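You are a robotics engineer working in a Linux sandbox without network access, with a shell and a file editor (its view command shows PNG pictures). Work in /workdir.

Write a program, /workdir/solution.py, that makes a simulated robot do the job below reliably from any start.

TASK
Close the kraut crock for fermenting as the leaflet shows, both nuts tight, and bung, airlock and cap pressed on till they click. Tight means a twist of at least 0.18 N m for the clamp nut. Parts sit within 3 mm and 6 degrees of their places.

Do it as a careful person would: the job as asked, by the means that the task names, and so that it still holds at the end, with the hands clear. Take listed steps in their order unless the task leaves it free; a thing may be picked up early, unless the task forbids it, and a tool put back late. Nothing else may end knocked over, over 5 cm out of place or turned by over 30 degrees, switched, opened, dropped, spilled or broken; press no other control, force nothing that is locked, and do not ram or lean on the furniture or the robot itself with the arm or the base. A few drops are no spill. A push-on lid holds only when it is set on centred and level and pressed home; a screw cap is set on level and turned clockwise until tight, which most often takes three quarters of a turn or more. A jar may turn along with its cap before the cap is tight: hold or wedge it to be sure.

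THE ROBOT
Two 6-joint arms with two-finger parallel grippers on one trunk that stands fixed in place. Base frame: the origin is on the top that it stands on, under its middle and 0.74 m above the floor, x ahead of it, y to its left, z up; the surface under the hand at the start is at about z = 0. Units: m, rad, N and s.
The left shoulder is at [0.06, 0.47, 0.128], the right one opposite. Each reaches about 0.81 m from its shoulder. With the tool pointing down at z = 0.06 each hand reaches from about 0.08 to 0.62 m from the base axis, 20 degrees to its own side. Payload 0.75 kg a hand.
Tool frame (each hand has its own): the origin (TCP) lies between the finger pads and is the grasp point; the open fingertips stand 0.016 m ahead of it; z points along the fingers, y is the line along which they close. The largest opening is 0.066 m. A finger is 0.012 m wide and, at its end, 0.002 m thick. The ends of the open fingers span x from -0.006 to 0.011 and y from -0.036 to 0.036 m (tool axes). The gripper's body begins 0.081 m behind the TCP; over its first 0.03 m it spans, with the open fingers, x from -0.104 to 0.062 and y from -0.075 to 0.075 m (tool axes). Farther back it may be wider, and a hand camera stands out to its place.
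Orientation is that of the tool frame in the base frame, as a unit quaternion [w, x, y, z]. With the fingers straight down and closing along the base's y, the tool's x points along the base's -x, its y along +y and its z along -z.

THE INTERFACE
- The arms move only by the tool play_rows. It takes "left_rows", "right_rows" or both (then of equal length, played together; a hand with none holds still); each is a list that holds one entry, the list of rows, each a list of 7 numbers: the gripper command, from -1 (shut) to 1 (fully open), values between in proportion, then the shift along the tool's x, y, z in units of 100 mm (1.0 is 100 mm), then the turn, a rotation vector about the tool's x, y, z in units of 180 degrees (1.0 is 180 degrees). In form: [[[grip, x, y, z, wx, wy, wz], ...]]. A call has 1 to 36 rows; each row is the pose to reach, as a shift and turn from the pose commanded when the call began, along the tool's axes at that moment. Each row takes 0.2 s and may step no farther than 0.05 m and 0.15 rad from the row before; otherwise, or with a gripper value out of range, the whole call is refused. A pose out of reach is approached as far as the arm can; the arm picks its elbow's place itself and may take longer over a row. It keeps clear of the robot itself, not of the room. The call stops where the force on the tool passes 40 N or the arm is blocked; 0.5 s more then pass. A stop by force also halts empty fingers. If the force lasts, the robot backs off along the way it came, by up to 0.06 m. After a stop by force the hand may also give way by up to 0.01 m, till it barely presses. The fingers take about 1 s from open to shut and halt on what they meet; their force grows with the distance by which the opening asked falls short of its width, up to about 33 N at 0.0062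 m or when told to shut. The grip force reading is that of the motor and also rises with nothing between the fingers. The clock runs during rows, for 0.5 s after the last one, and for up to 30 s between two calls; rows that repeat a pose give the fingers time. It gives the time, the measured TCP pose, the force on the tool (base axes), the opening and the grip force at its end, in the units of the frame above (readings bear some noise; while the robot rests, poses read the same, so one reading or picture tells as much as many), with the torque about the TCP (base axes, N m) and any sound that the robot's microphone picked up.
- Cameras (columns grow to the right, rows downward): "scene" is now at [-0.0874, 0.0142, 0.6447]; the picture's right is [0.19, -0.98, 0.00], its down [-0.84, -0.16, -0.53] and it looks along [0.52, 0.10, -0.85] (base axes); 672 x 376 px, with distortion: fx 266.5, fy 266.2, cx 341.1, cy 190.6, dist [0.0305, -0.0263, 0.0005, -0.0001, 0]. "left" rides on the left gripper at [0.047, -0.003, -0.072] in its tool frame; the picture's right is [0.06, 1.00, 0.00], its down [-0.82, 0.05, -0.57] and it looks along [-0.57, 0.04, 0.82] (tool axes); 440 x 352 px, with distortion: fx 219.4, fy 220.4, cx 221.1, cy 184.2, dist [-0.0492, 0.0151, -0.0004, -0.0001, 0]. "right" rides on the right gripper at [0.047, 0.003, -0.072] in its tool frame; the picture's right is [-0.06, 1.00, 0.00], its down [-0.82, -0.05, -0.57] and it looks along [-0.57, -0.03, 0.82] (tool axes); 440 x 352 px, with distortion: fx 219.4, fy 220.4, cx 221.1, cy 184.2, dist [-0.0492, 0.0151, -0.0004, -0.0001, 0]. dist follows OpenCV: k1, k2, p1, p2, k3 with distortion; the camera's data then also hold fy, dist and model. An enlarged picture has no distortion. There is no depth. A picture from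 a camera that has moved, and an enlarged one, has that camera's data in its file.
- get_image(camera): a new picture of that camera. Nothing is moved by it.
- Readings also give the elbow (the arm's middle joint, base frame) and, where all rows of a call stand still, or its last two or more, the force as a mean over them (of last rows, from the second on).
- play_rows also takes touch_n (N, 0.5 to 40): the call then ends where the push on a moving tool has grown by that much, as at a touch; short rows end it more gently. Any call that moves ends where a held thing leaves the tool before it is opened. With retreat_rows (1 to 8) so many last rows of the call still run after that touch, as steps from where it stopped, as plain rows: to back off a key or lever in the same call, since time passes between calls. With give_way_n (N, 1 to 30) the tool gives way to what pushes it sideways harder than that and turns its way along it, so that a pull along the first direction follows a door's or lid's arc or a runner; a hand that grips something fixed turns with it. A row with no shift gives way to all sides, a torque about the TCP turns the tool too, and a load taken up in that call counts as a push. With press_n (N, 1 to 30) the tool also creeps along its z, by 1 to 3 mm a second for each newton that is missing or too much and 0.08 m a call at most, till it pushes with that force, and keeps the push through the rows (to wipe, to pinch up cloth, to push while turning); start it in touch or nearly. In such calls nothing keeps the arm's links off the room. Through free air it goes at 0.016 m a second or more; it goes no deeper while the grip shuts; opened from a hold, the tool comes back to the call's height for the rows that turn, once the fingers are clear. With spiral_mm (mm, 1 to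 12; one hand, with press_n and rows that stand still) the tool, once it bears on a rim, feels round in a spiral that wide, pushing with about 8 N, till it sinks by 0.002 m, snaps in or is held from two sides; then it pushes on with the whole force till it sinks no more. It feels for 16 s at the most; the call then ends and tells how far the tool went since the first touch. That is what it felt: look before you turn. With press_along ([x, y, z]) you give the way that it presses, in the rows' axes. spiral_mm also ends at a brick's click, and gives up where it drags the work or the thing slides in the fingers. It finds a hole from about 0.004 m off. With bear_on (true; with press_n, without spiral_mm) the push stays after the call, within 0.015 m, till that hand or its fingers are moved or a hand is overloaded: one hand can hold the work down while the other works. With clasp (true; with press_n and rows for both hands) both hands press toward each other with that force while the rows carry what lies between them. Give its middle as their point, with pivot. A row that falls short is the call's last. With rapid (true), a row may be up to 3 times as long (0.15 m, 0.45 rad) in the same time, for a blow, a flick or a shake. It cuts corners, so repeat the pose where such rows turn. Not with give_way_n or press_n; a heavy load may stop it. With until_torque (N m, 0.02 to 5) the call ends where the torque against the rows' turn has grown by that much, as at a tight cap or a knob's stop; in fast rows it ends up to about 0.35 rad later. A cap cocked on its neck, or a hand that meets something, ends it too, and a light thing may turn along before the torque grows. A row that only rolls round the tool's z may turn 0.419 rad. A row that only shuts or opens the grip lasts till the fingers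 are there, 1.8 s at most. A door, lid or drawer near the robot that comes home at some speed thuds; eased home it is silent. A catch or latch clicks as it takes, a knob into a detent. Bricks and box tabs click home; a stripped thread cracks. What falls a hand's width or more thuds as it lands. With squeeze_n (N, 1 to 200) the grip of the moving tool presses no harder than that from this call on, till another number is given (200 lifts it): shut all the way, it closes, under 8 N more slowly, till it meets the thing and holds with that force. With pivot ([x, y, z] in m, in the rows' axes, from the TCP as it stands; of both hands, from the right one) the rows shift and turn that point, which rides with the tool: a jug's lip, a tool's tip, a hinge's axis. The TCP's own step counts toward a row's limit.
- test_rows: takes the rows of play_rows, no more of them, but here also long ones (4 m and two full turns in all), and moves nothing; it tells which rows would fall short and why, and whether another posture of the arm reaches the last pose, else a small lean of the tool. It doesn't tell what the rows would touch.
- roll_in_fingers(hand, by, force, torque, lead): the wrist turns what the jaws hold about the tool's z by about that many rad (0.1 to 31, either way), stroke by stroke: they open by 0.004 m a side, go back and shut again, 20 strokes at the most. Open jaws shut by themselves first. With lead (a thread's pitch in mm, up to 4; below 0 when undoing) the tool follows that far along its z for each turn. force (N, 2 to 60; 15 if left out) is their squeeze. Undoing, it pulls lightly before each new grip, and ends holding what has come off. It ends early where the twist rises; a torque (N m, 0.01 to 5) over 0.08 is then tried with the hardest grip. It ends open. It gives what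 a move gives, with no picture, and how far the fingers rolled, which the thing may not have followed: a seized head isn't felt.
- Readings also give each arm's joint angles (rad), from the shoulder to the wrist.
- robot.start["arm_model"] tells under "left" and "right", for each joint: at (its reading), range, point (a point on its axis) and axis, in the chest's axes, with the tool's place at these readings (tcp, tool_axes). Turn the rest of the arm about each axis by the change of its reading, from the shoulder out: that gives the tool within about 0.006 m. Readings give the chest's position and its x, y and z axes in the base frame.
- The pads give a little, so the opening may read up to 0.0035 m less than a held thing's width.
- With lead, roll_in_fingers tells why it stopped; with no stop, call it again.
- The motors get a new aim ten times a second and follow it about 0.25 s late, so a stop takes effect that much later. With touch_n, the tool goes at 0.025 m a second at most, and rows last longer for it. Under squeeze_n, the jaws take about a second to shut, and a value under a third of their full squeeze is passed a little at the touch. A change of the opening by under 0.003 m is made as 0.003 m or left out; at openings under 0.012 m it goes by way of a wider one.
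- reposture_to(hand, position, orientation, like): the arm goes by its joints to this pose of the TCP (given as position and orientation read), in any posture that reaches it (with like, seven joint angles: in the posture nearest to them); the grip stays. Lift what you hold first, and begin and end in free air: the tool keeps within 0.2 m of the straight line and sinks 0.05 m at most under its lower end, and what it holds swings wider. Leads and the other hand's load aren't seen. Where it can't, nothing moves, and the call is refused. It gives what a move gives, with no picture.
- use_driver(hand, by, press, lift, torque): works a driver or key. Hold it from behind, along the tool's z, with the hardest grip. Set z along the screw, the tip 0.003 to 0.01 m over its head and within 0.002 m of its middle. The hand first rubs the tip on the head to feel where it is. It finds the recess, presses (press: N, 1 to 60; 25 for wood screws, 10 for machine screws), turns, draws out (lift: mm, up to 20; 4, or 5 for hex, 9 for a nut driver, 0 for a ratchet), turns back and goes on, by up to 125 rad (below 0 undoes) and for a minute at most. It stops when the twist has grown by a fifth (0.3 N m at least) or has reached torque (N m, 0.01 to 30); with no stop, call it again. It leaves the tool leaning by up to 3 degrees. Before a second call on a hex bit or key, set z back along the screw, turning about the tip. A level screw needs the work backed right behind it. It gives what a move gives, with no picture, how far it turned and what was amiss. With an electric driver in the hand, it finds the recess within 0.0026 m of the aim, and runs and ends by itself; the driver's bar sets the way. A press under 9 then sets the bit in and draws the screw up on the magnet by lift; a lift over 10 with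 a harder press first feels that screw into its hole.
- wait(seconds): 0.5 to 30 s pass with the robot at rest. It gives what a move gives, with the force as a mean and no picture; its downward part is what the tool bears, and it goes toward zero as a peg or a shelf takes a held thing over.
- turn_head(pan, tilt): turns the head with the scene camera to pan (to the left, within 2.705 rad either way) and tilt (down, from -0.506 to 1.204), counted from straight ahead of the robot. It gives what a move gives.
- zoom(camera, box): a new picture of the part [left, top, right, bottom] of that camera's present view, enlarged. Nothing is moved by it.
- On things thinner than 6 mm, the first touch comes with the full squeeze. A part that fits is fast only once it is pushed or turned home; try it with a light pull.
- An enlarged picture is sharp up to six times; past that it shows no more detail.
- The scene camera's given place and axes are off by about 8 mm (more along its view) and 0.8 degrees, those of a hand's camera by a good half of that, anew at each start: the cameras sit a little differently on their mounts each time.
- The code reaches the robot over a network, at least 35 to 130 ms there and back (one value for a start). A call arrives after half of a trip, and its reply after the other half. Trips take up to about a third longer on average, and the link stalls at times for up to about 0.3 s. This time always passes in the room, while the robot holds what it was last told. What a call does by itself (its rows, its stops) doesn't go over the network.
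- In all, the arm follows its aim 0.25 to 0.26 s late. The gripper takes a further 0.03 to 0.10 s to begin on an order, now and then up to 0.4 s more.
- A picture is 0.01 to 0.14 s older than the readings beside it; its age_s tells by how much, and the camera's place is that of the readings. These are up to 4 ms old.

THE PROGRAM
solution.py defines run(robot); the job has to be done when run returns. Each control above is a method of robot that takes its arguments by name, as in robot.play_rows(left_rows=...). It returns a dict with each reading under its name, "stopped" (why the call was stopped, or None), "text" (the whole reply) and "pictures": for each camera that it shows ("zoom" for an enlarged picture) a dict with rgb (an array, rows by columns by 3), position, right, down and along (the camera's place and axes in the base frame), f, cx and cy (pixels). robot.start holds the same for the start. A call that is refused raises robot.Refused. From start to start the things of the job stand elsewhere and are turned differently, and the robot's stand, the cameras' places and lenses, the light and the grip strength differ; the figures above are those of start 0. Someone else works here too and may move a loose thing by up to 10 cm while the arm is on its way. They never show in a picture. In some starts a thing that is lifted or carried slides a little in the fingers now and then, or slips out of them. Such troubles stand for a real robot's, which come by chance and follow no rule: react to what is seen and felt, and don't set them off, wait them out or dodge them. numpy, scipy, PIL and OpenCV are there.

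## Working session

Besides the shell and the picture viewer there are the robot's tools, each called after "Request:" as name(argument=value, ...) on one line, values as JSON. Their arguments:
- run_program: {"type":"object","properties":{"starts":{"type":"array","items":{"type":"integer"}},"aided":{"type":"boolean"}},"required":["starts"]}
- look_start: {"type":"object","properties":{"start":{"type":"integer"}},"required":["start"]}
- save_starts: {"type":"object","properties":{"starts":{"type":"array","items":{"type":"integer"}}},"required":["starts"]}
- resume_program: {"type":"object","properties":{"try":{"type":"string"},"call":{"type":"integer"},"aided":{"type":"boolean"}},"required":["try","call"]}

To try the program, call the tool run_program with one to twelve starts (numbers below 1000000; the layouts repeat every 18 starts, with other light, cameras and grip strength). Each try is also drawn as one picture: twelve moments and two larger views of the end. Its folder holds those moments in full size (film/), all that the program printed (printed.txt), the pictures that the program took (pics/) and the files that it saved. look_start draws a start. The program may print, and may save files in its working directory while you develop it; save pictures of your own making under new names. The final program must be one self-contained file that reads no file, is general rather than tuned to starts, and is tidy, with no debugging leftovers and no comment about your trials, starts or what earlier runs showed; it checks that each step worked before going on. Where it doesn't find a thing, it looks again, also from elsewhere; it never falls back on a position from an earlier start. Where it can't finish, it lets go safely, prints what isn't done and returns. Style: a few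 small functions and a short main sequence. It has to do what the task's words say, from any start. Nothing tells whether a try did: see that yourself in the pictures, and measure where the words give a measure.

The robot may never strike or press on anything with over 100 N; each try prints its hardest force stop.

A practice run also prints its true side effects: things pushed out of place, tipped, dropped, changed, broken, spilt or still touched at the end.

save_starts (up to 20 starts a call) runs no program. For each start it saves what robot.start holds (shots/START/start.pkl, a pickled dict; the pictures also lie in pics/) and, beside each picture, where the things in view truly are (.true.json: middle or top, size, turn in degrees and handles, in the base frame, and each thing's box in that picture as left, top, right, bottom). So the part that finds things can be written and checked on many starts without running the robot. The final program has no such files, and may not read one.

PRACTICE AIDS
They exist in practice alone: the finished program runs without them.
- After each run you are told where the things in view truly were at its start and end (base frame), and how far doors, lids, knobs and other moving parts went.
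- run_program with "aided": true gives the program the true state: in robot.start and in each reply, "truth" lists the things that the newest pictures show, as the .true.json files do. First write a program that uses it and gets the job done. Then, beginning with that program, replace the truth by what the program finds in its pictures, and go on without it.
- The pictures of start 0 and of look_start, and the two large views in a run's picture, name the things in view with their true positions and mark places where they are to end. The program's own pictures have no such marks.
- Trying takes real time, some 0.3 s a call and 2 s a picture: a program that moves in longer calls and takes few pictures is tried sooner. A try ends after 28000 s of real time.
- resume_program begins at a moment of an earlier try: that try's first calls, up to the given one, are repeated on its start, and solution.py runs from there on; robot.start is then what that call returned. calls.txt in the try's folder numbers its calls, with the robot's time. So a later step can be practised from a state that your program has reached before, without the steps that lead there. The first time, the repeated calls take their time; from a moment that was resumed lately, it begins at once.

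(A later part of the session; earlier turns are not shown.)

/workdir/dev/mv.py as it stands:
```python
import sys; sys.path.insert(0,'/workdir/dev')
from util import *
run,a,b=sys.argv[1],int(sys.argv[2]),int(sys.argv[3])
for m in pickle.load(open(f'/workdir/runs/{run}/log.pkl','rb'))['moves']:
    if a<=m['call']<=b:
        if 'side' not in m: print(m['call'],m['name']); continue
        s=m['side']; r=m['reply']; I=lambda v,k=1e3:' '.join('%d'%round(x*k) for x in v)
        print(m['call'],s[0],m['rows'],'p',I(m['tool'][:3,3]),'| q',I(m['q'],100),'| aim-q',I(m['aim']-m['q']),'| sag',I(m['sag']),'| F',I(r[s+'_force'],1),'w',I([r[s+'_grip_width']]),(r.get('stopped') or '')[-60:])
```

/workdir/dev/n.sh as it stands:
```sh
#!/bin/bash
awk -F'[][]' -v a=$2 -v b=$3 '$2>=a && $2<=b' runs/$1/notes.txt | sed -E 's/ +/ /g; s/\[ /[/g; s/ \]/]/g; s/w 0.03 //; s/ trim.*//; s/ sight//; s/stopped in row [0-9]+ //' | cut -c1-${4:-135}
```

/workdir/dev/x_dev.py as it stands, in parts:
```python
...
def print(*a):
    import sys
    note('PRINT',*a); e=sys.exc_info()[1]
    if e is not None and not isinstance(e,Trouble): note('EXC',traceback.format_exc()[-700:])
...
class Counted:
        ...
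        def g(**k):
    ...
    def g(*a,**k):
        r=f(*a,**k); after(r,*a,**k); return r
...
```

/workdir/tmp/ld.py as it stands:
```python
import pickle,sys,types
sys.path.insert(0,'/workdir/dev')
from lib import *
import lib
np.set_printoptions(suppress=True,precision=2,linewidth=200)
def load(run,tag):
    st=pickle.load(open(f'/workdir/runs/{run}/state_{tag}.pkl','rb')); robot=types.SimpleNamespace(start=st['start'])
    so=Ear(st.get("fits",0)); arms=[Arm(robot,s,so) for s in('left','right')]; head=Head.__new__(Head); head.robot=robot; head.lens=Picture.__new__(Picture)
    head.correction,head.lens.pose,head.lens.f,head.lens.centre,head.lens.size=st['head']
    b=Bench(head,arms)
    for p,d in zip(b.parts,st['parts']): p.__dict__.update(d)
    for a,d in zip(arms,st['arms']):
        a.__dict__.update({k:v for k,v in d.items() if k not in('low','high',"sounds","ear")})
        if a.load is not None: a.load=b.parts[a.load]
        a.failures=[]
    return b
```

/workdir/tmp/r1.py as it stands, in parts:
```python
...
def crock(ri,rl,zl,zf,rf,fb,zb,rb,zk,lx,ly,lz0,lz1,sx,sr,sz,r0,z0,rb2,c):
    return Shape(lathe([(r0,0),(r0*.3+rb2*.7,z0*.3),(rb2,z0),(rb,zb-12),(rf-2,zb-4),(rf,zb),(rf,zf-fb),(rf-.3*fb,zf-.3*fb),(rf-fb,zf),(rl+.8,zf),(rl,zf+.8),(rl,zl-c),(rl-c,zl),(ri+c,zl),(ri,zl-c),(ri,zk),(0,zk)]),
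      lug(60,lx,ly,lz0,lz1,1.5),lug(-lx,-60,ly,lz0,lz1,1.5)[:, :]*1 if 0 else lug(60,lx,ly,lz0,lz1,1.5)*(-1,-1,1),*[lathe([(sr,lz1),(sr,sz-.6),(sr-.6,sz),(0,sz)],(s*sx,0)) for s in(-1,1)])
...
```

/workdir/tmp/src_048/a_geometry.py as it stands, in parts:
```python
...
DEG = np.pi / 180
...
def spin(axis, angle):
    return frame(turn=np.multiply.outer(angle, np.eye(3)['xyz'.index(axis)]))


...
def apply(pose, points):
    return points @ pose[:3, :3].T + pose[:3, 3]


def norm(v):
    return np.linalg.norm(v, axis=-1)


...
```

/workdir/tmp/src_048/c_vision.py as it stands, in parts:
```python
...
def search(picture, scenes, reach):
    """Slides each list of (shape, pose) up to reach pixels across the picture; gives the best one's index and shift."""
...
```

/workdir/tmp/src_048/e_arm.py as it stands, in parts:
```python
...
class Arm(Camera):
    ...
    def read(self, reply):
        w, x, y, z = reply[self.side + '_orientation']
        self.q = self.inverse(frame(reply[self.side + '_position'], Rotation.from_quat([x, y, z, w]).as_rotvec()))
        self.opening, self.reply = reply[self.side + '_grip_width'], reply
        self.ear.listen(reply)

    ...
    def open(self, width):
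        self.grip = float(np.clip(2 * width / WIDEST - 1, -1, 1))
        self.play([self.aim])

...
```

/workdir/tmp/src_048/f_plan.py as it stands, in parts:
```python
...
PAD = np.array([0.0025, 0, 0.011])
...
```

```bash
cd /workdir && awk '/saved again2/{f=1} f' runs/048_start177/notes.txt | cut -c1-140; awk '/saved lid/{f=1} /saved again1/{f=0} f' runs/048_start178/notes.txt | grep -v " sight" | cut -c1-110
```

```text
[1523] == saved again2 1972 s cpu 241
[1541] picked cap right cost 3.3 lean 20 w 38.8 [ 1.1 -0.   0.9 -0.1  0.8  0.2]
[1546]  sight cap r 0.87 0.87 own 1.00/0.00 [  4.3   6.1 223.2] mis [ 7.3 21.8  0.5] trim [-1.8  1.  -0.5]
[1549]  sight cap r 0.87 0.88 own 0.97/0.00 [ -0.2  -0.5 216.7] mis [ 1.  15.5  0.5] trim [-1.4  0.7 -0.3]
[1559]  sight cap r 0.88 0.89 own 1.00/0.00 [  0.6  -0.7 203.5] mis [0.5 2.3 0.5] trim [-1.4  0.7 -0. ]
[1561] SOUND heard: snap
[1565]  sight cap r 0.85 0.89 own 1.00/1.00 [  1.1  -0.8 201.7] mis [0.7 0.4 0.2] trim [-1.2  0.8 -0. ]
[1571]  sight cap r 0.85 0.89 own 1.00/0.96 [  1.2  -0.8 201.7] mis [0.6 0.4 0.4] trim [-1.6  0.6  0.1]
[1576]   press 0 [0.8 1.  4.6] Fz 12.3
[1577]   press 4 [0.7 0.9 4.2] Fz 20.2
[1582]  sight cap r 0.86 0.89 own 1.00/0.98 [  1.2  -0.7 201.8] mis [0.6 0.5 0.4] trim [-1.5  0.9 -0.1]
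[1582] == saved cap 2045 s cpu 255
[555] == saved lid 787 s cpu 111
[577] picked nut left cost 1.8 lean 20 w 26.6 [ 0.2  0.4 -1.   0.3  0.4  0. ]
[607] stroke right 10 20.0
[623] h 140.7 turns 0.25 T 0.01
[636] h 140.3 turns 0.50 T 0.06
[650] h 140.2 turns 0.75 T 0.04
[663] h 139.9 turns 1.00 T 0.00
[675] h 139.7 turns 1.25 T 0.03
[688] h 139.4 turns 1.50 T 0.01
[701] h 139.1 turns 1.75 T 0.02
[714] h 139.0 turns 1.99 T 0.07
[726] h 138.7 turns 2.24 T 0.06
[738] h 138.4 turns 2.49 T 0.09
[749] h 138.2 turns 2.74 T 0.03
[763] h 137.9 turns 2.99 T -0.00
[775] h 137.7 turns 3.24 T -0.05
[788] h 137.5 turns 3.49 T 0.03
[802] h 137.1 turns 3.74 T -0.06
[814] h 136.9 turns 3.98 T -0.02
[826] h 136.7 turns 4.23 T -0.03
[838] h 136.5 turns 4.48 T 0.02
[851] h 136.1 turns 4.73 T 0.10
[863] h 135.9 turns 4.98 T -0.00
[873] h 135.7 turns 5.10 T 0.02
[876] == saved start1 1162 s cpu 143
[898] picked nut right cost 0.7 lean 10 w 26.6 [-0.9  0.2 -0.8  0.   0.2  0.1]
[925] stroke right 32 0.0
[942] h 141.0 turns 0.86 T 0.09
[958] h 140.1 turns 1.72 T 0.03
[974] h 139.3 turns 2.58 T 0.07
[991] h 138.4 turns 3.45 T 0.08
[1007] h 137.5 turns 4.31 T 0.10
[1023] h 136.7 turns 5.17 T 0.05
[1036] h 135.8 turns 5.90 T 0.05
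[1039] == saved run2 1425 s cpu 161
[1052] stroke right 12 20.0
[1065] h 135.6 turns 5.40 T -0.03
[1078] h 135.5 turns 5.71 T -0.02
[1092] h 135.3 turns 5.90 T -0.03
[1095] == saved run1 1515 s cpu 169
[1108] stroke right 4 15.0
[1120] h 134.9 turns 5.94 T -0.06,0.01
[1131] h 135.2 turns 5.99 T -0.01,-0.04
[1143] h 135.1 turns 6.03 T 0.02,0.10
[1158] h 135.3 turns 6.08 T 0.03,0.04
[1169] h 135.0 turns 6.12 T 0.22,0.26
[1183] h 135.1 turns 6.16 T 0.04,0.09
[1196] h 135.2 turns 6.21 T 0.14,0.03
[1210] h 135.1 turns 6.25 T 0.01,0.13
[1221] h 135.1 turns 6.29 T 0.18,0.09
[1233] h 135.0 turns 6.33 T 0.07,0.21
[1244] h 135.3 turns 6.38 T 0.12,0.15
[1255] h 135.2 turns 6.42 T 0.13,0.11
[1266] h 135.1 turns 6.46 T 0.10,0.22
[1277] h 135.2 turns 6.50 T 0.14,0.14
[1288] h 135.3 turns 6.54 T 0.12,0.08
[1299] h 135.2 turns 6.58 T 0.07,0.15
[1310] h 135.0 turns 6.62 T 0.14,0.14
[1321] h 135.2 turns 6.66 T 0.13,0.21
[1332] h 134.8 turns 6.70 T 0.14,0.11
[1343] h 135.3 turns 6.74 T 0.13,0.15
[1355] h 135.5 turns 6.78 T 0.10,0.19
[1366] h 135.2 turns 6.82 T 0.13,0.14
[1377] h 135.5 turns 6.86 T 0.18,0.17
[1388] h 135.3 turns 6.90 T 0.15,0.15
[1399] h 135.2 turns 6.94 T 0.14,0.17
[1412] h 135.2 turns 6.99 T 0.13,0.09
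[1423] h 135.3 turns 7.03 T 0.11,0.08
[1435] h 135.2 turns 7.07 T 0.11,0.16
[1446] h 135.1 turns 7.11 T 0.13,0.18
[1460] h 135.1 turns 7.15 T 0.15,0.15
[1461] PRINT trying again: the nut does not get tight
[1475] stroke right 4 15.0
[1487] h 134.7 turns 7.19 T 0.09,0.14
[1500] h 134.5 turns 7.23 T 0.11,0.15
[1511] h 134.3 turns 7.27 T 0.28,0.08
[1525] h 134.6 turns 7.31 T 0.29,0.16
[1537] h 134.6 turns 7.35 T 0.35,0.27
[1549] h 134.6 turns 7.39 T 0.31,0.17
[1550] == saved tight1 2098 s cpu 216
[1562] stroke right 4 0.0
[1574] h 135.8 turns 5.94 T 0.14,0.17
[1585] h 136.1 turns 5.98 T 0.15,0.20
[1596] h 136.3 turns 6.02 T 0.15,0.16
[1607] h 136.2 turns 6.06 T 0.19,0.20
[1618] h 136.2 turns 6.10 T 0.19,0.17
[1630] h 136.3 turns 6.14 T 0.17,0.18
[1642] h 136.1 turns 6.19 T 0.15,0.18
[1653] h 136.3 turns 6.23 T 0.18,0.10
[1664] h 136.2 turns 6.27 T 0.18,0.15
[1678] h 136.0 turns 6.31 T 0.14,0.17
[1689] h 136.0 turns 6.35 T 0.15,0.25
[1700] h 136.2 turns 6.39 T 0.19,0.19
[1711] h 136.3 turns 6.43 T 0.21,0.19
[1722] h 136.0 turns 6.47 T 0.13,0.08
[1734] h 136.1 turns 6.51 T 0.10,0.12
[1746] h 136.0 turns 6.55 T 0.18,0.17
[1758] h 135.8 turns 6.60 T 0.09,0.14
[1769] h 136.0 turns 6.64 T 0.09,0.05
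[1780] h 136.1 turns 6.68 T 0.07,0.03
[1791] h 136.1 turns 6.72 T 0.01,0.10
[1801] h 136.0 turns 6.77 T 0.05,0.09
[1813] h 135.7 turns 6.81 T 0.07,0.13
[1823] h 135.6 turns 6.86 T 0.05,0.06
[1834] h 135.7 turns 6.90 T 0.09,0.09
[1845] h 135.8 turns 6.94 T 0.08,0.09
[1856] h 135.9 turns 6.98 T 0.10,0.16
[1867] h 135.9 turns 7.03 T 0.14,0.10
[1878] h 135.7 turns 7.07 T 0.15,0.12
[1891] h 135.9 turns 7.11 T 0.10,0.18
[1902] h 135.7 turns 7.15 T 0.17,0.46
[1903] PRINT trying again: the nut does not get tight
[1915] stroke right 4 0.0
[1928] h 135.4 turns 7.19 T 0.33,0.33
[1939] h 135.6 turns 7.23 T 0.32,0.30
[1951] h 135.3 turns 7.26 T 0.34,0.32
[1952] == saved tight2 2471 s cpu 261
[1964] stroke right 4 15.0
[1974] h 134.4 turns 7.43 T 0.07,0.14
[1985] h 134.6 turns 7.47 T 0.21,0.10
[1997] h 134.7 turns 7.52 T 0.18,0.07
[2007] h 134.7 turns 7.56 T 0.16,0.20
[2019] h 134.7 turns 7.60 T 0.17,0.12
[2030] h 134.9 turns 7.64 T 0.16,0.09
[2041] h 135.1 turns 7.68 T 0.13,0.12
[2052] h 135.1 turns 7.72 T 0.16,0.17
[2063] h 135.3 turns 7.77 T 0.24,0.18
[2074] h 135.2 turns 7.81 T 0.10,0.13
[2085] h 135.0 turns 7.85 T 0.17,0.20
[2096] h 134.9 turns 7.89 T 0.16,0.21
[2109] h 135.0 turns 7.93 T 0.24,0.20
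[2122] h 134.9 turns 7.97 T 0.24,0.22
[2134] h 135.0 turns 8.01 T 0.20,0.16
[2145] h 135.0 turns 8.05 T 0.25,0.20
```

```bash
cd /workdir && cat tmp/nu4.py; ls tmp/nu*.py; cat runs/048_start178/printed.txt; tail -3 runs/048_start178/calls.txt | cut -c1-300; ls runs/048_start178 runs/048_start178/film
```

```text
import sys,re; sys.path.insert(0,'/workdir/dev')
from util import *
for rs in sys.argv[1:]:
    L=pickle.load(open(f'/workdir/runs/{rs}/log.pkl','rb'))['log']; N=open(f'/workdir/runs/{rs}/notes.txt').read()
    P=[(int(m[1]),int(m[2])) for m in re.finditer(r'\[(\d+)\] h [\d.]+ turn (-?\d+)',N)]
    tr={}
    for e in L:
        if e['tag']!='sight' or e['kinds'][0]!='nut': continue
        c=[t for t in e['truth'] if t['name']=='kraut crock']
        if not c: continue
        m=e['poses'][0][:3,3]; n=[t for t in e['truth'] if 'nut' in t['name'] and norm(np.array(t['centre'][:2])-m[:2])<.02]
        if not n or n[0]['centre'][2]>.1495: continue
        n=n[0]; c=c[0]; side=np.sign((np.array(n['centre'])-c['centre'])[:2]@(np.cos(c['yaw']*DEG),np.sin(c['yaw']*DEG)))
        tr.setdefault(side,{})[e['call']]=(n['yaw']-c['yaw'],round((n['centre'][2]+sum(n['foot_top_z']))/3*1e3-100,2))
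    for side,d in tr.items():
        ks=sorted(d); cum=0; out=[]; last=None
        for a,b in zip([ks[0]]+ks,ks):
            cmd=[t for c,t in P if a<c<b]; cmd=cmd[0] if cmd else 0
            cum+=(d[a][0]-d[b][0]-cmd+300)%360-300+cmd if cmd>100 else (d[a][0]-d[b][0]+90)%360-90
            if d[b][1]!=last: out.append('%d:%.1f'%(cum,d[b][1])); last=d[b][1]
        print(rs,int(side),'total %d'%cum,'y0 %d'%d[ks[0]][0],'|',*out[:14])
tmp/nu.py
tmp/nu2.py
tmp/nu3.py
tmp/nu4.py
tmp/nu5.py
tmp/nu6.py
tmp/nu7.py
tmp/nu8.py
2380 4261.9 s test_rows
2381 4265.8 s play_rows
2382 4266.6 s reposture_to
runs/048_start178:
calls.txt
film
film.png
log.pkl
notes.txt
pics
printed.txt
solution.py
state_again1.pkl
state_again2.pkl
state_bell.pkl
state_bung.pkl
state_cap.pkl
state_chk1.pkl
state_chk2.pkl
state_cup.pkl
state_grid.pkl
state_lid.pkl
state_ready.pkl
state_run1.pkl
state_run2.pkl
state_seal.pkl
state_start1.pkl
state_stone1.pkl
state_stone2.pkl
state_tight1.pkl
state_tight2.pkl

runs/048_start178/film:
00_0s.png
01_72s.png
02_208s.png
03_401s.png
04_690s.png
05_1048s.png
06_1435s.png
07_2183s.png
08_2548s.png
09_2975s.png
10_3665s.png
11_4267s.png
```

```bash
cd /workdir && cat > tmp/nu9.py <<'E'
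import sys,re,json; sys.path.insert(0,'tmp')
from ld import *
def total(rs,ends,cyaw):
    s=int(rs.split('start')[1])%18
    th=json.load(open(f'shots/{s}/pics/000_scene.true.json'))['things']
    nuts=[[np.array(t['centre']),spin('z',t['yaw']*DEG)[:3,:3],None] for t in th if 'nut' in t['name']]
    M=[m for m in pickle.load(open(f'runs/{rs}/log.pkl','rb'))['moves'] if 'side' in m]; N=open(f'runs/{rs}/notes.txt').read()
    for c in map(int,re.findall(r'\[(\d+)\] picked nut',N)):
        before=[m for m in M if m['call']<c]; g=[m for m in before if 'squeeze_n' in m['opt']][-1]; side=g['side']
        r=[m for m in M if m['call']>c and m['side']==side and m['reply'][side+'_grip_width']>.035][0]
        n=min(nuts,key=lambda n:norm(n[0]-g['tool'][:3,3]))
        if norm(n[0]-g['tool'][:3,3])>.04: continue
        n[1]=r['tool'][:3,:3]@g['tool'][:3,:3].T@n[1]; n[0]=apply(r['tool'],PAD); n[2]=r['call']
    for n in sorted(nuts,key=lambda n:n[2] or 0):
        if n[2] is None: continue
        first=n[2]<int(re.search(r'\[(\d+)\] == saved start1',N)[1])
        cp=load(rs,'lid' if first else 'start1').crock.pose; cy=np.arctan2(cp[1,0],cp[0,0])/DEG
        e=min(ends,key=lambda e:norm(np.array(e[:2])-n[0][:2]))
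        dc=(cyaw-cy+90)%180-90
        print(rs,'first' if first else 'second','over 6 turns by %.0f'%((np.arctan2(n[1][1,0],n[1][0,0])/DEG+dc-e[2]+180)%360-180))
D={168:([(.487,.033,16),(.499,.192,77)],86),169:([(.294,.158,-149),(.453,.149,119)],-3),170:([(.404,.007,131),(.403,-.153,173)],-90),171:([(.384,.155,157),(.384,-.005,85)],-90),
172:([(.46,.091,-97),(.359,.215,-35)],129),173:([(.354,.165,179),(.351,.006,-127)],-91),174:([(.492,.123,-42),(.336,.157,28)],-12),175:([(.401,.122,62),(.402,-.038,176)],-90),
176:([(.295,-.063,-167),(.451,-.027,173)],13),177:([(.391,.067,-26),(.373,-.092,-48)],-96),178:([(.376,-.007,63),(.373,-.167,-178)],-91),179:([(.319,-.062,57),(.318,.098,130)],-90)}
if __name__=='__main__':
    for s,(e,c) in D.items(): total(f'048_start{s}',e,c)
E
python3 tmp/nu9.py; for s in $(seq 168 179); do echo "== $s"; awk '/saved run1/{f=1} /saved again1/{f=0} f' runs/048_start$s/notes.txt | grep -E "stroke|\] h " | sed -E 's/^\[[0-9]+\] //; s/h ([0-9.]+) turns [0-9.]+ T /\1:/; s/stroke (l|r)[a-z]* [0-9]+ ([0-9.]+)/\n  \1 \2/' | tr '\n' ' ' | sed 's/   /\n  /g' | cut -c1-260; echo; done
```

```text
048_start168 first over 6 turns by 43
048_start168 second over 6 turns by -170
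048_start169 first over 6 turns by 64
048_start169 second over 6 turns by 88
048_start170 first over 6 turns by 75
048_start170 second over 6 turns by 88
048_start171 first over 6 turns by 44
048_start171 second over 6 turns by 45
048_start172 first over 6 turns by 94
048_start172 second over 6 turns by 52
048_start173 first over 6 turns by 71
048_start173 second over 6 turns by 79
048_start174 first over 6 turns by 104
048_start174 second over 6 turns by 34
048_start175 second over 6 turns by 48
048_start176 first over 6 turns by 55
048_start176 second over 6 turns by 48
048_start177 first over 6 turns by 55
048_start177 second over 6 turns by 55
048_start178 first over 6 turns by -163
048_start178 second over 6 turns by -5
048_start179 first over 6 turns by 66
048_start179 second over 6 turns by 52
== 168

  l 0.0 135.6:0.05,0.08 135.5:0.04,0.10 135.4:0.09,0.12 135.4:0.13,0.15 135.2:0.23,0.29 134.9:0.13,0.18 135.8:0.32,0.31 135.7:0.37,0.27 135.5:0.39,0.29 135.5:0.31,0.32 135.5:0.32,0.36 135.5:0.36,0.44
   l 30.0 134.9:-0.00,-0.03 135.2:-0.03,-0.04 135.1:-0.04,0.03 135.0:0.12,0.02 134.9:0.09,-0.01 134.9:-0.10,0.00 135.0:0.20,0.03 134.9:-0.03,0.03 135.1:0.01,-0.01 134.9:0.01,0.01 134.7:0.07,0.04 134.9:0.03,0.11 134.7:0.13,0.04 134.9:0.14,0.04 134.9:0.07,0.07 1
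   l 0.0 135.5:0.27,0.37 135.4:0.28,0.37 135.3:0.27,0.36 

== 169

  l 0.0 135.5:0.05,0.03 135.5:0.08,0.11 135.5:0.08,0.09 135.5:0.07,0.12 135.5:0.11,0.18 135.4:0.24,0.27 135.4:0.22,0.26 135.4:0.27,0.27 135.4:0.28,0.24 135.3:0.39,0.28 135.5:0.39,0.37 135.5:0.37,0.41
   l 0.0 136.0:0.10,0.08 136.0:0.09,0.10 135.9:0.04,0.03 136.0:0.09,0.07 136.0:0.10,0.11 136.0:0.12,0.19 136.0:0.11,0.21 136.0:0.23,0.25 135.9:0.30,0.24 135.8:0.27,0.31 136.0:0.23,0.35
   l 0.0 135.3:0.22,0.36 135.4:0.29,0.32 135.4:0.29,0.33 

== 170

  l 20.0 135.4:0.05,-0.04 135.6:0.06,-0.01 135.5:-0.05,0.01 135.4:-0.02,-0.02 135.6:0.05,0.21 135.6:0.22,0.27 135.8:0.18,0.25 135.8:0.28,0.17 135.8:0.25,0.20 135.8:0.29,0.21 135.8:0.24,0.12
   r 0.0 135.3:0.01,0.07 135.3:0.09,0.05 135.3:0.08,0.08 135.2:0.06,0.06 135.3:0.11,0.14 135.4:0.18,0.15 135.2:0.21,0.23 135.2:0.29,0.34 135.2:0.32,0.36 135.1:0.33,0.36 135.3:0.33,0.35 135.3:0.39,0.35
   l 20.0 135.4:0.20,0.22 135.4:0.18,0.20 135.3:0.10,0.23 135.3:0.18,0.23 

== 171

  l 0.0 135.4:0.09,0.07 135.5:0.11,0.08 135.5:0.11,0.11 135.5:0.14,0.18 135.5:0.27,0.31 135.5:0.36,0.27 135.5:0.32,0.28 135.5:0.30,0.31 135.5:0.31,0.32 135.5:0.28,0.34 135.4:0.30,0.32 135.5:0.28,0.35
   r 15.0 135.6:0.23,0.26 135.5:0.22,0.25 135.3:0.22,0.23 135.3:0.35,0.18 135.3:0.25,0.21 135.2:0.23,0.23 135.1:0.20,0.19 135.1:0.31,0.23 135.2:0.29,0.17 135.2:0.27,0.24 135.0:0.27,0.21 135.0:0.28,0.22
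   l 0.0 135.6:0.43,0.41 135.7:0.38,0.40 135.5:0.36,0.43 

== 172

  l 0.0 135.7:0.03,0.08 135.8:0.13,0.11 136.1:0.04,0.08 135.8:0.02,0.05 135.9:0.07,0.04 135.9:0.09,0.08 136.0:0.18,0.21 136.0:0.16,0.26 136.0:0.35,0.26 136.0:0.21,0.30 136.1:0.28,0.33
   l 10.0 136.0:0.03,0.03 136.0:0.02,0.13 136.1:0.03,0.06 136.5:0.06,0.15 136.6:0.17,0.22 136.4:0.29,0.25 136.4:0.22,0.30 136.5:0.28,0.24 136.4:0.28,0.24 136.4:0.30,0.17 136.3:0.28,0.27
   l 0.0 135.9:0.39,0.26 135.6:0.34,0.24 135.6:0.34,0.29 

== 173

  l 0.0 135.2:0.09,0.06 135.0:0.07,0.03 135.0:0.02,0.06 134.9:0.01,0.04 135.1:0.11,0.10 135.0:0.17,0.23 134.8:0.27,0.27 134.8:0.28,0.36 134.8:0.27,0.38 134.9:0.28,0.40 135.0:0.34,0.30
   l 10.0 135.7:-0.05,0.07 135.5:0.02,0.03 135.4:0.04,0.07 135.4:0.04,0.07 135.3:0.07,0.10 135.2:0.12,0.12 135.3:0.20,0.17 135.3:0.24,0.25 135.4:0.24,0.32 135.2:0.26,0.30 135.3:0.25,0.32
   l 0.0 135.7:0.32,0.29 135.3:0.30,0.31 135.2:0.27,0.27 

== 174

  l 0.0 135.8:0.05,0.08 135.6:0.06,0.09 135.5:0.07,0.06 135.5:0.08,0.08 135.5:0.03,0.07 135.3:0.09,0.06 135.3:0.09,0.11 135.4:0.15,0.23 135.3:0.23,0.29 135.1:0.24,0.27 135.2:0.33,0.30
   l 15.0 135.5:0.05,0.05 135.3:0.10,0.08 135.2:0.15,0.17 135.1:0.20,0.20 135.1:0.17,0.21 135.2:0.23,0.27 135.1:0.23,0.22 135.2:0.23,0.25 135.1:0.32,0.20 135.1:0.24,0.19 135.1:0.22,0.21 135.1:0.29,0.21
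   l 0.0 135.6:0.34,0.28 135.5:0.28,0.29 135.3:0.33,0.26 

== 175

  l 0.0 135.1:0.05,0.07 135.6:0.06,0.10 135.1:0.03,0.11 135.3:0.14,0.17 135.0:0.18,0.28 135.3:0.31,0.29 135.4:0.34,0.33 134.9:0.35,0.40 134.7:0.33,0.37 134.9:0.24,0.38 135.2:0.26,0.41 135.2:0.31,0.36
   r 15.0 135.3:0.04,0.12 135.3:0.10,0.09 135.2:0.16,0.25 135.2:0.24,0.26 134.8:0.22,0.19 134.9:0.21,0.23 135.3:0.20,0.20 135.1:0.22,0.19 135.2:0.22,0.27 135.0:0.22,0.21 135.1:0.28,0.14 135.2:0.21,0.18
   l 0.0 135.4:0.30,0.30 135.4:0.32,0.29 135.3:0.32,0.36 

== 176

  r 25.0 134.7:-0.13,0.03 134.9:-0.04,-0.07 134.9:-0.01,-0.05 134.7:-0.01,-0.00 134.7:0.01,0.02 134.8:0.17,0.19 134.8:0.15,0.16 134.7:0.14,0.17 134.8:0.17,0.12 134.8:0.16,0.19 134.9:0.10,0.15 134.9:0.23,0.07 134.6:0.20,0.12 134.7:0.27,0.17 134.8:0.21,0.04 134.
   r 0.0 135.1:0.08,0.09 135.4:0.08,0.10 135.4:0.07,0.14 135.5:0.15,0.17 135.5:0.17,0.22 135.4:0.26,0.37 135.4:0.23,0.32 135.4:0.25,0.28 135.4:0.24,0.30 135.4:0.33,0.28 135.4:0.34,0.28 135.4:0.28,0.29
   r 25.0 134.6:0.13,0.09 134.8:0.18,0.16 134.8:0.17,0.15 134.7:0.19,0.17 134.8:0.18,0.11 134.7:0.19,0.14 134.7:0.21,0.21 134.8:0.18,0.20 134.7:0.25,0.32 134.8:0.22,0.23 

== 177

  l 5.0 135.9:0.06,0.07 135.7:0.06,0.04 135.8:0.05,0.05 135.7:0.08,0.12 135.7:0.23,0.20 135.7:0.30,0.31 135.8:0.20,0.28 135.6:0.30,0.28 135.5:0.29,0.27 135.7:0.36,0.27 135.5:0.34,0.28 135.7:0.38,0.27
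   r 0.0 135.1:0.09,0.10 135.1:0.09,0.12 135.1:0.17,0.17 135.0:0.14,0.18 135.0:0.17,0.27 134.9:0.28,0.34 134.8:0.33,0.27 134.8:0.46,0.26 134.9:0.35,0.26 134.8:0.30,0.28 135.0:0.36,0.34 135.0:0.32,0.30
   l 5.0 136.0:0.24,0.26 136.0:0.33,0.31 136.0:0.29,0.31 

== 178

  r 15.0 134.9:-0.06,0.01 135.2:-0.01,-0.04 135.1:0.02,0.10 135.3:0.03,0.04 135.0:0.22,0.26 135.1:0.04,0.09 135.2:0.14,0.03 135.1:0.01,0.13 135.1:0.18,0.09 135.0:0.07,0.21 135.3:0.12,0.15 135.2:0.13,0.11 135.1:0.10,0.22 135.2:0.14,0.14 135.3:0.12,0.08 135.2:0.
   r 15.0 134.7:0.09,0.14 134.5:0.11,0.15 134.3:0.28,0.08 134.6:0.29,0.16 134.6:0.35,0.27 134.6:0.31,0.17
   r 0.0 135.8:0.14,0.17 136.1:0.15,0.20 136.3:0.15,0.16 136.2:0.19,0.20 136.2:0.19,0.17 136.3:0.17,0.18 136.1:0.15,0.18 136.3:0.18,0.10 136.2:0.18,0.15 136.0:0.14,0.17 136.0:0.15,0.25 136.2:0.19,0.19 136.3:0.21,0.19 136.0:0.13,0.08 136.1:0.10,0.12 136.0:0.18,
   r 0.0 135.4:0.33,0.33 135.6:0.32,0.30 135.3:0.34,0.32
   r 15.0 134.4:0.07,0.14 134.6:0.21,0.10 134.7:0.18,0.07 134.7:0.16,0.20 134.7:0.17,0.12 134.9:0.16,0.09 135.1:0.13,0.12 135.1:0.16,0.17 135.3:0.24,0.18 135.2:0.10,0.13 135.0:0.17,0.20 134.9:0.16,0.21 135.0:0.24,0.20 134.9:0.24,0.22 135.0:0.20,0.16 135.0:0.25

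== 179

  l 0.0 135.9:0.05,0.06 135.8:0.09,0.04 135.7:0.04,0.04 135.5:0.08,0.10 135.4:0.10,0.09 135.6:0.17,0.25 135.4:0.19,0.24 135.6:0.33,0.27 135.7:0.30,0.22 135.6:0.29,0.26 135.7:0.31,0.24
   r 0.0 135.0:0.09,0.10 135.0:0.07,0.09 135.2:0.10,0.13 134.9:0.14,0.20 134.9:0.19,0.30 134.8:0.33,0.38 134.8:0.27,0.33 134.8:0.26,0.35 134.7:0.24,0.33 134.9:0.21,0.34 134.8:0.27,0.32
   l 0.0 135.7:0.34,0.19 135.6:0.38,0.37 135.6:0.37,0.34 
```

```bash
cd /workdir && python3 dev/mv.py 048_start177 1549 1580; for d in runs/04[468]_start*; do echo "${d#runs/} $(awk '/saved again2/{f=1} f' $d/notes.txt | grep -E 'sight cap|SOUND|press |PRINT|XP' | sed -E 's/.*sight cap.* ([0-9]{3}\.[0-9]?) *\] mis \[ *[-0-9.]+ +([-0-9.]+).*/\1(\2)/; s/.*heard: //; s/.*press ([0-9]+) .*/p\1/; s/.*XP.*/XP/' | tail -n +3| tr '\n' ' ' | cut -c1-190)"; done
```

```text
1550 r 2 p 393 -19 223 | q 94 47 95 4 136 0 | aim-q -1 -51 8 3 -7 1 | sag -1 -3 2 -2 1 0 | F 16 22 9 w 39 
1551 r 15 p 393 -22 223 | q 94 47 96 4 137 -1 | aim-q 1 -28 -8 1 1 0 | sag -1 -6 5 -1 0 -2 | F 5 7 2 w 39 
1552 r 15 p 392 -21 223 | q 94 47 96 4 136 0 | aim-q 0 -31 -4 1 -2 -3 | sag 1 -6 4 -2 -2 0 | F 0 0 -2 w 39 
1553 r 15 p 392 -21 225 | q 94 47 95 4 136 0 | aim-q 1 -27 -8 0 0 -1 | sag 1 -6 1 -2 -1 1 | F 2 4 1 w 39 
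1554 r 15 p 392 -20 221 | q 94 47 97 4 135 0 | aim-q 0 -30 -12 0 3 -2 | sag 2 -6 3 -2 -4 1 | F 0 1 -3 w 39 
1555 r 15 p 392 -20 225 | q 94 47 96 4 136 0 | aim-q 1 -29 -9 -2 2 -2 | sag 1 -6 -2 -2 0 1 | F 8 10 4 w 39 
1556 r 4 p 393 -20 223 | q 94 47 96 4 135 0 | aim-q 0 0 -15 1 9 -2 | sag 1 -6 -2 -2 0 1 | F 3 4 7 w 39 
1557 r 4 p 393 -20 216 | q 94 48 96 4 135 0 | aim-q 1 -4 -15 2 5 -2 | sag 1 -6 -2 -2 0 1 | F -11 -15 -8 w 39 
1560 r 2 p 393 -20 215 | q 94 48 97 4 135 0 | aim-q 1 -30 -15 -1 7 1 | sag 1 -6 -2 -2 0 1 | F 15 21 9 w 39 
1561 r 1 p 394 -20 215 | q 94 48 97 3 135 0 | aim-q 1 -29 -16 2 6 3 | sag 1 -6 -2 -2 0 1 | F 2 1 -4 w 54 
1562 r 6 p 393 -22 263 | q 94 52 73 3 154 0 | aim-q 1 -8 -11 0 -2 0 | sag 1 -6 -2 -2 0 1 | F -16 -22 -14 w 54 
1563 r 1 p 393 -22 263 | q 94 52 73 3 154 0 | aim-q 1 -8 -9 0 -3 0 | sag 1 -3 -1 -2 -4 1 | F -15 -21 -12 w 54 
1566 r 1 p 393 -21 264 | q 94 53 73 3 154 0 | aim-q 1 -9 -6 -1 -2 0 | sag 1 -3 -1 -2 -4 1 | F -14 -18 -12 w 50 
1568 r 5 p 394 -25 251 | q 87 43 96 22 135 -42 | aim-q -2 -42 -6 4 4 -6 | sag 1 -3 -1 -2 -4 1 | F 16 20 10 w 50 
1569 r 1 p 393 -25 251 | q 87 43 96 22 136 -42 | aim-q -1 -40 -9 3 3 -4 | sag 1 -2 -3 -1 3 0 | F 5 6 -2 w 54 
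1572 r 1 p 393 -25 251 | q 87 43 96 22 135 -43 | aim-q -1 -40 -11 3 6 -2 | sag 1 -2 -3 -1 3 0 | F 16 20 9 w 0 
1573 r 3 p 393 -25 236 | q 87 42 101 22 131 -43 | aim-q 2 -47 0 -3 -5 4 | sag 1 -2 -3 -1 3 0 | F 16 19 8 w 0 
1574 r 15 p 392 -27 235 | q 87 42 102 22 132 -43 | aim-q 0 -25 -4 1 -6 -1 | sag 1 -4 -2 -1 2 0 | F -4 -5 -5 w 0 
1575 r 15 p 392 -26 232 | q 87 42 103 22 130 -43 | aim-q 0 -26 -7 0 -2 2 | sag 1 -4 3 -1 -6 -1 | F 4 6 2 w 0 
1576 r 7 p 393 -25 225 | q 87 42 106 22 127 -44 | aim-q 1 -31 17 0 -18 0 | sag 1 -4 3 -1 -6 -1 | F 12 13 12 w 0 
1577 r 3 p 393 -25 225 | q 87 41 107 22 125 -44 | aim-q 1 8 15 -3 -1 2 | sag 1 -4 3 -1 -6 -1 | F 9 10 20 w 0 
1578 r 2 p 393 -25 226 | q 87 41 107 22 126 -44 | aim-q 0 -28 2 4 -12 -4 | sag 1 -4 3 -1 -6 -1 | F -3 -6 -5 w 0 
1579 r 5 p 392 -27 257 | q 87 43 94 21 138 -41 | aim-q -1 -2 -18 4 5 2 | sag 1 -4 3 -1 -6 -1 | F -14 -19 -12 w 0 
1580 r 1 p 391 -26 257 | q 88 44 92 21 140 -41 | aim-q -2 -12 3 3 -15 -1 | sag 1 0 -2 -1 -3 -2 | F -15 -18 -11 w 54 
044_start126 
044_start129 
044_start130 
044_start131 
044_start132 
044_start134 
044_start136 
044_start137 
044_start138 
044_start139 
044_start142 
044_start143 
046_start156 
046_start157 
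046_start158 215.5(14.2) 206.3(5.) 202.1(0.8) 201.7(0.4) p0 snap p4 XP 200.6(-0.6) 200.6(-0.6) p0 p8 p8 p8 pop p8 XP snap XP 200.6(-0.6) p0 pop p8 snap p8 p8 p8 p8 XP XP 200.6(-0.6) p0 p8 p8 p8 p8 p8 XP 
046_start159 209.3(8.2) 203.3(2.2) 201.6(0.6) 201.7(0.6) p0 snap p4 XP 200.6(-0.5) 200.6(-0.4) p0 p8 p8 p8 pop p8 XP snap XP 200.4(-0.6) p0 p8 p8 p8 p8 p8 XP XP 200.4(-0.5) p0 p8 p8 p8 p8 p8 XP XP 
046_start160 [1658] PRINT trying again: no clear way for the arm [1670] PRINT trying again: no clear way for the arm [1682] PRINT trying again: no clear way for the arm [1694] PRINT trying again: no clea
046_start161 
046_start162 201.9(0.6) 201.7(0.5) 201.9(0.8) p0 p4 snap p8 XP 200.6(-0.6) 200.6(-0.6) p0 p8 p8 p8 p8 p8 XP XP 201.9(0.9) p0 p8 p8 p8 p8 p8 XP XP 201.9(0.9) p0 p8 p8 p8 p8 p8 XP XP 
046_start163 203.5(2.4) 201.6(0.5) 201.6(0.5) p0 snap p4 XP 200.4(-0.7) 200.4(-0.7) p0 pop p8 snap p8 p8 p8 p8 XP XP 200.3(-0.7) p0 p8 p8 p8 p8 p8 XP XP 200.3(-0.7) p0 p8 p8 p8 p8 p8 XP XP 
046_start164 201.2(0.) 201.7(0.6) 201.5(0.3) p0 snap p4 XP 200.4(-0.7) 200.4(-0.7) p0 pop p8 p8 XP snap XP 200.5(-0.6) p0 p8 p8 p8 p8 p8 XP XP 200.5(-0.6) p0 p8 p8 p8 p8 pop p8 XP XP 200.5(-0.6) 200.2(-0
046_start165 201.4(0.5) 201.6(0.7) 201.6(0.7) p0 snap p4 XP 200.6(-0.3) 200.5(-0.3) p0 p8 p8 p8 pop p8 XP snap XP 200.5(-0.3) p0 p8 p8 p8 p8 p8 XP XP 200.4(-0.4) p0 p8 pop p8 XP XP 200.3(-0.6) 200.3(-0.5
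046_start166 201.4(0.4) 201.7(0.6) 201.7(0.7) p0 snap p4 XP 200.7(-0.4) 200.8(-0.3) p0 p8 p8 p8 p8 pop p8 XP snap XP 200.5(-0.6) p0 p8 pop p8 XP XP 200.4(-0.7) 200.4(-0.7) p0 p4 p8 p12 XP 200.5(-0.6) 200
046_start167 216.8(15.5) 203.3(2.2) 201.5(0.4) 201.7(0.5) p0 snap, pop p4 p8 XP 201.7(0.6) 201.2(0.1) p0 p4 p8 p12 snap p16 p2 XP 200.3(-0.8) 200.8(-0.1) p0 p8 p8 p8 p8 p8 XP XP 200.6(-0.6) p0 pop p8 p8 
048_start168 201.9(0.7) 201.8(0.5) 201.9(0.6) p0 snap p4 200.7(-0.6) 
048_start169 205.3(3.9) 201.7(0.3) 201.9(0.5) p0 snap p4 200.8(-0.6) 
048_start170 203.9(2.6) 201.8(0.6) 201.5(0.3) p0 p4 snap p8 200.4(-0.8) 
048_start171 206.(4.8) 201.8(0.6) 201.8(0.7) p0 snap p4 200.7(-0.4) 
048_start172 202.2(0.7) 202.(0.6) 202.1(0.6) p0 snap p4 200.9(-0.5) 
048_start173 207.2(6.1) 220.6(19.2) 213.7(12.5) 203.1(1.9) 201.6(0.4) 201.6(0.5) p0 snap, pop p4 snap p8 200.3(-0.8) 
048_start174 204.5(3.2) 201.6(0.3) 201.7(0.3) p0 p4 snap p8 200.5(-0.8) 
048_start175 205.3(4.1) 201.6(0.5) 201.7(0.6) p0 snap, pop p4 snap p8 200.5(-0.6) 
048_start176 205.5(4.1) 201.8(0.6) 201.7(0.5) p0 snap p4 200.5(-0.8) 
048_start177 203.5(2.3) snap 201.7(0.4) 201.7(0.4) p0 p4 201.8(0.5) 
048_start178 204.4(3.2) 201.6(0.4) 201.6(0.5) p0 snap p4 200.5(-0.7) 
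048_start179 204.9(3.8) 201.8(0.7) 201.8(0.8) p0 snap p4 200.6(-0.3) 
```

```bash
cd /workdir; dev/n.sh 048_start168 340 470; echo; dev/n.sh 048_start172 215 470; echo;  dev/n.sh 048_start169 130 230; echo; dev/n.sh 048_start173 225 360; echo; dev/n.sh 048_start178 220 330
```

```text
[353] stone l 0.5 0.74 own 0.85/0.91 [-0.3 29.4 94.3] mis [0.4 0.6 1.4]
[353] == saved chk1 555 s cpu 76
[368] stone l 0.71 0.78 own 0.81/0.89 [-0.2 -30.3 93.6] mis [0.8 -0.1 0.7]
[368] == saved chk2 576 s cpu 80
[390] picked seal left cost 3.2 lean 0 w 8.4 [0.4 -0.3 -1.3 0. 0.1 -0.2]
[392] STOP (left hand): the held thing left the tool
[393] PRINT trying again: the arm was held up: (left hand): the held thing left the tool; the commanded pose is now the measured one
[420] picked seal left cost 3.2 lean 0 w 8.0 [-3.9 1.8 -1.7 -0. 0.1 -0.1]
[425] seal l 0.52 0.82 own 0.36/1.00 [1.5 -0.5 141.9] mis [1.6 22.9 0.3]
[428] seal l 0.54 0.84 own 0.33/1.00 [-1.4 1.3 133.2] mis [1.9 14.3 0.3]
[435] seal l 0.53 0.82 own 0.38/0.99 [-0.4 -1.4 128.9] mis [1.5 9.9 0.6]
[445] seal l 0.47 0.84 own 0.29/0.99 [0.5 -0.5 126.5] mis [0.7 7.5 0.5]
[448] seal l 0.56 0.82 own 0.54/1.00 [0.5 -0.7 138.3] mis [0.9 19.4 0.4]
[451] seal l 0.58 0.81 own 0.59/1.00 [0.3 -1.1 131.7] mis [1.2 12.8 0.3]
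[461] seal l 0.53 0.81 own 0.74/0.99 [0.6 0.2 125.9] mis [0.6 6.9 0.7]
[464] seal l 0.59 0.78 own 0.81/1.00 [1.5 -0.3 134.7] mis [1.5 15.7 1.]
[467] seal l 0.6 0.82 own 0.55/0.99 [-0.3 -1.1 130.3] mis [1.2 11.3 0.3]

[220] stone l 0.53 0.67 own 0.75/0.00 [-0.7 29.9 96.4] mis [0.7 2.7 0.2]
[226] stone l 0.63 0.59 own 0.73/0.18 [-0.8 29.1 93.5] mis [0.9 -0.1 0.4]
[226] == saved stone1 390 s cpu 54
[250] picked stone left cost 0.6 lean 10 w 14.7 [-0.1 0.3 0.5 0.3 0. -0.1]
[254] stone l 0.65 0.74 own 0.82/0.95 [1.3 -27.7 156.4] mis [2.3 62.8 1.4]
[257] stone l 0.56 0.64 own 0.78/0.96 [-0.5 -29.2 142.] mis [0.6 48.3 0.6]
[265] stone l 0.59 0.67 own 0.79/0.92 [-0.1 -29.4 127.9] mis [0.1 34.3 1.]
[268] stone l 0.52 0.66 own 0.88/0.87 [-1.6 -30.6 106.4] mis [1.9 12.7 0.4]
[275] stone l 0.54 0.61 own 0.78/0.14 [-1. -27.6 94.9] mis [2.3 1.3 0.4]
[277] stone l 0.55 0.6 own 0.83/0.14 [-1.4 -27.7 94.8] mis [2.3 1.1 0.3]
[284] stone l 0.66 0.6 own 0.88/0.21 [0.6 -30.4 101.3] mis [1. 7.6 0.7]
[292] stone l 0.66 0.61 own 0.78/0.07 [-0.6 -30.3 93.7] mis [0.9 0.1 0.3]
[298] stone l 0.65 0.64 own 0.66/0.20 [-1.4 -36.4 95.9] mis [6.9 2.3 0.8]
[298] PRINT trying again: the stone does not sit right
[321] STOP (left hand): the held thing left the tool
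[322] PRINT trying again: the arm was held up: (left hand): the held thing left the tool; the commanded pose is now the measured one
[341] stone l 0.73 0.7 own 0.79/0.77 [2.8 -31.7 94.2] mis [3.5 0.6 2.3]
[355] picked stone left cost 1.5 lean 10 w 14.7 [0.8 -0.4 3.7 0.2 -0.2 0.1]
[359] stone l 0.79 0.74 own 0.85/0.97 [-1.4 -27.8 150.7] mis [2.2 57.1 0.8]
[363] stone l 0.79 0.68 own 0.88/0.95 [-0.2 -30.3 140.2] mis [0.7 46.5 0.1]
[373] stone l 0.74 0.69 own 1.00/0.92 [0.7 -29.1 127.9] mis [0.9 34.3 1.3]
[376] stone l 0.65 0.7 own 0.94/0.87 [-1.2 -29.7 105.3] mis [1.2 11.7 0.7]
[387] stone l 0.61 0.68 own 0.79/0.93 [-1.1 -29.2 94.7] mis [1.2 1. 0.8]
[393] stone l 0.64 0.72 own 0.80/0.87 [1.3 -27.2 94.2] mis [2.7 0.5 0.7]
[393] PRINT trying again: the stone does not sit right
[408] stone l 0.75 0.72 own 0.85/0.86 [0.8 -27.8 93.7] mis [2. 0. 1.6]
[408] == saved stone2 638 s cpu 90
[422] stone l 0.75 0.73 own 0.92/0.92 [-0.4 29. 94.3] mis [0.7 0.6 0.7]
[422] == saved chk1 655 s cpu 94
[436] stone l 0.7 0.71 own 0.78/0.86 [1.2 -27.5 93.9] mis [2.4 0.2 0.3]
[436] == saved chk2 672 s cpu 97
[458] picked seal left cost 3.0 lean 0 w 7.8 [-3.2 -1.3 0.1 -0.4 0.3 -0.4]
[463] seal l 0.68 0.77 own 0.81/0.98 [-1.4 -0.2 134.9] mis [1.4 15.9 1.]
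[465] seal l 0.69 0.78 own 0.90/0.97 [-1.1 0. 135.2] mis [1.1 16.2 1.]

[145] picked stone left cost 0.6 lean 10 w 14.6 [0.4 1.3 1. 0.5 -0.7 0.]
[149] stone l 0.69 0.78 own 0.88/0.93 [-0.9 27. 149.7] mis [2.7 56.1 0.4]
[152] stone l 0.68 0.77 own 0.86/0.94 [0.9 28.7 143.8] mis [1.3 50.2 0.7]
[161] stone l 0.67 0.76 own 0.89/0.89 [0.1 29.7 127.6] mis [0.1 34. 1.1]
[164] stone l 0.68 0.77 own 0.98/0.75 [0.2 28.7 105.2] mis [0.9 11.6 0.6]
[170] stone l 0.56 0.76 own 0.19/0.37 [-0.1 28.9 94.9] mis [0.7 1.3 0.2]
[176] stone l 0.7 0.73 own 0.75/0.61 [-0.9 33.6 93.8] mis [4.2 0.2 0.3]
[176] PRINT trying again: the stone does not sit right
[191] stone l 0.75 0.76 own 0.79/0.67 [0.2 29.3 94.] mis [0.3 0.3 0.6]
[191] == saved stone1 324 s cpu 49
[214] picked stone left cost 0.3 lean 0 w 14.6 [-0.1 0.2 -0.6 0.3 0. 0.2]
[219] stone l 0.79 0.78 own 0.96/0.86 [0.8 -30. 149.1] mis [0.9 55.4 0.9]
[221] stone l 0.78 0.8 own 0.87/0.92 [0.5 -29.9 149.1] mis [0.6 55.5 1.]
[227] stone l 0.77 0.75 own 0.89/0.72 [0.4 -30. 130.2] mis [0.6 36.5 0.3]
[230] stone l 0.74 0.73 own 1.00/0.89 [1. -30.5 104.4] mis [1.4 10.7 0.4]

[237] PRINT trying again: missed the stone
[262] picked stone left cost 1.3 lean 9 w 14.9 [-1.2 0.9 3.4 -0. 0.6 -0.]
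[268] stone l 0.65 0.81 own 0.75/0.95 [-0.5 -30.1 152.5] mis [0.8 58.9 0.9]
[272] stone l 0.64 0.8 own 0.84/0.93 [-0.6 -29.2 142.4] mis [0.7 48.8 0.5]
[281] stone l 0.75 0.76 own 0.94/0.94 [-0.1 -29.7 125.] mis [0.1 31.3 1.1]
[284] stone l 0.67 0.78 own 1.00/0.73 [-0.3 -30. 105.5] mis [0.5 11.8 0.6]
[296] stone l 0.66 0.81 own 0.43/0.87 [0.1 -29.6 94.3] mis [0.1 0.7 0.9]
[302] stone l 0.58 0.7 own 0.46/0.87 [2. -28.2 94.4] mis [2.5 0.7 1.5]
[302] PRINT trying again: the stone does not sit right
[318] stone l 0.52 0.7 own 0.99/0.93 [2.3 -28.1 94.3] mis [2.8 0.6 0.7]
[333] picked stone left cost 0.6 lean 9 w 14.9 [-0.1 1.1 3.3 0.7 -0.2 -0.3]
[337] stone l 0.51 0.77 own 0.69/0.91 [-0.8 -31. 155.5] mis [1.6 61.8 1.]
[340] stone l 0.48 0.74 own 0.74/0.95 [0.1 -29.3 143.1] mis [0.3 49.4 0.6]
[349] stone l 0.51 0.74 own 0.62/0.90 [-1. -29.6 129.2] mis [1. 35.6 0.6]
[352] stone l 0.39 0.65 own 0.87/0.53 [-1.7 -31.2 106.1] mis [2.3 12.5 0.3]

[223] stone r 0.56 0.78 own 0.83/0.84 [0. 30.2 127.7] mis [0.6 34. 0.3]
[226] stone r 0.63 0.71 own 0.87/0.00 [0.8 29.5 108.1] mis [0.8 14.4 0.5]
[237] stone r 0.65 0.76 own 0.73/0.46 [1.4 29.5 94.7] mis [1.4 1.1 0.4]
[239] stone r 0.63 0.74 own 0.53/0.31 [1.3 29.6 94.6] mis [1.3 1. 0.7]
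[250] stone r 0.61 0.76 own 0.72/0.31 [1.3 29.4 95.] mis [1.3 1.3 0.7]
[252] stone r 0.62 0.72 own 0.61/0.31 [1.4 29.3 95.] mis [1.4 1.3 0.6]
[262] stone r 0.57 0.75 own 0.57/0.31 [1.3 29.1 94.7] mis [1.4 1. 1.]
[264] stone r 0.58 0.74 own 0.44/0.31 [1.3 28.9 94.7] mis [1.5 1. 0.9]
[271] stone r 0.58 0.77 own 0.47/0.31 [0.7 29.6 95.2] mis [0.7 1.5 0.6]
[277] stone r 0.47 0.74 own 0.72/0.15 [1.2 32.4 93.3] mis [3.1 -0.3 0.4]
[277] PRINT trying again: the stone does not sit right
[293] stone r 0.55 0.77 own 0.96/0.64 [1.6 29.6 94.7] mis [1.6 1.1 0.8]
[293] == saved stone1 448 s cpu 64
[315] picked stone left cost 1.7 lean 1 w 14.8 [-0.7 -0.6 2.6 0.1 0.9 0.1]
```

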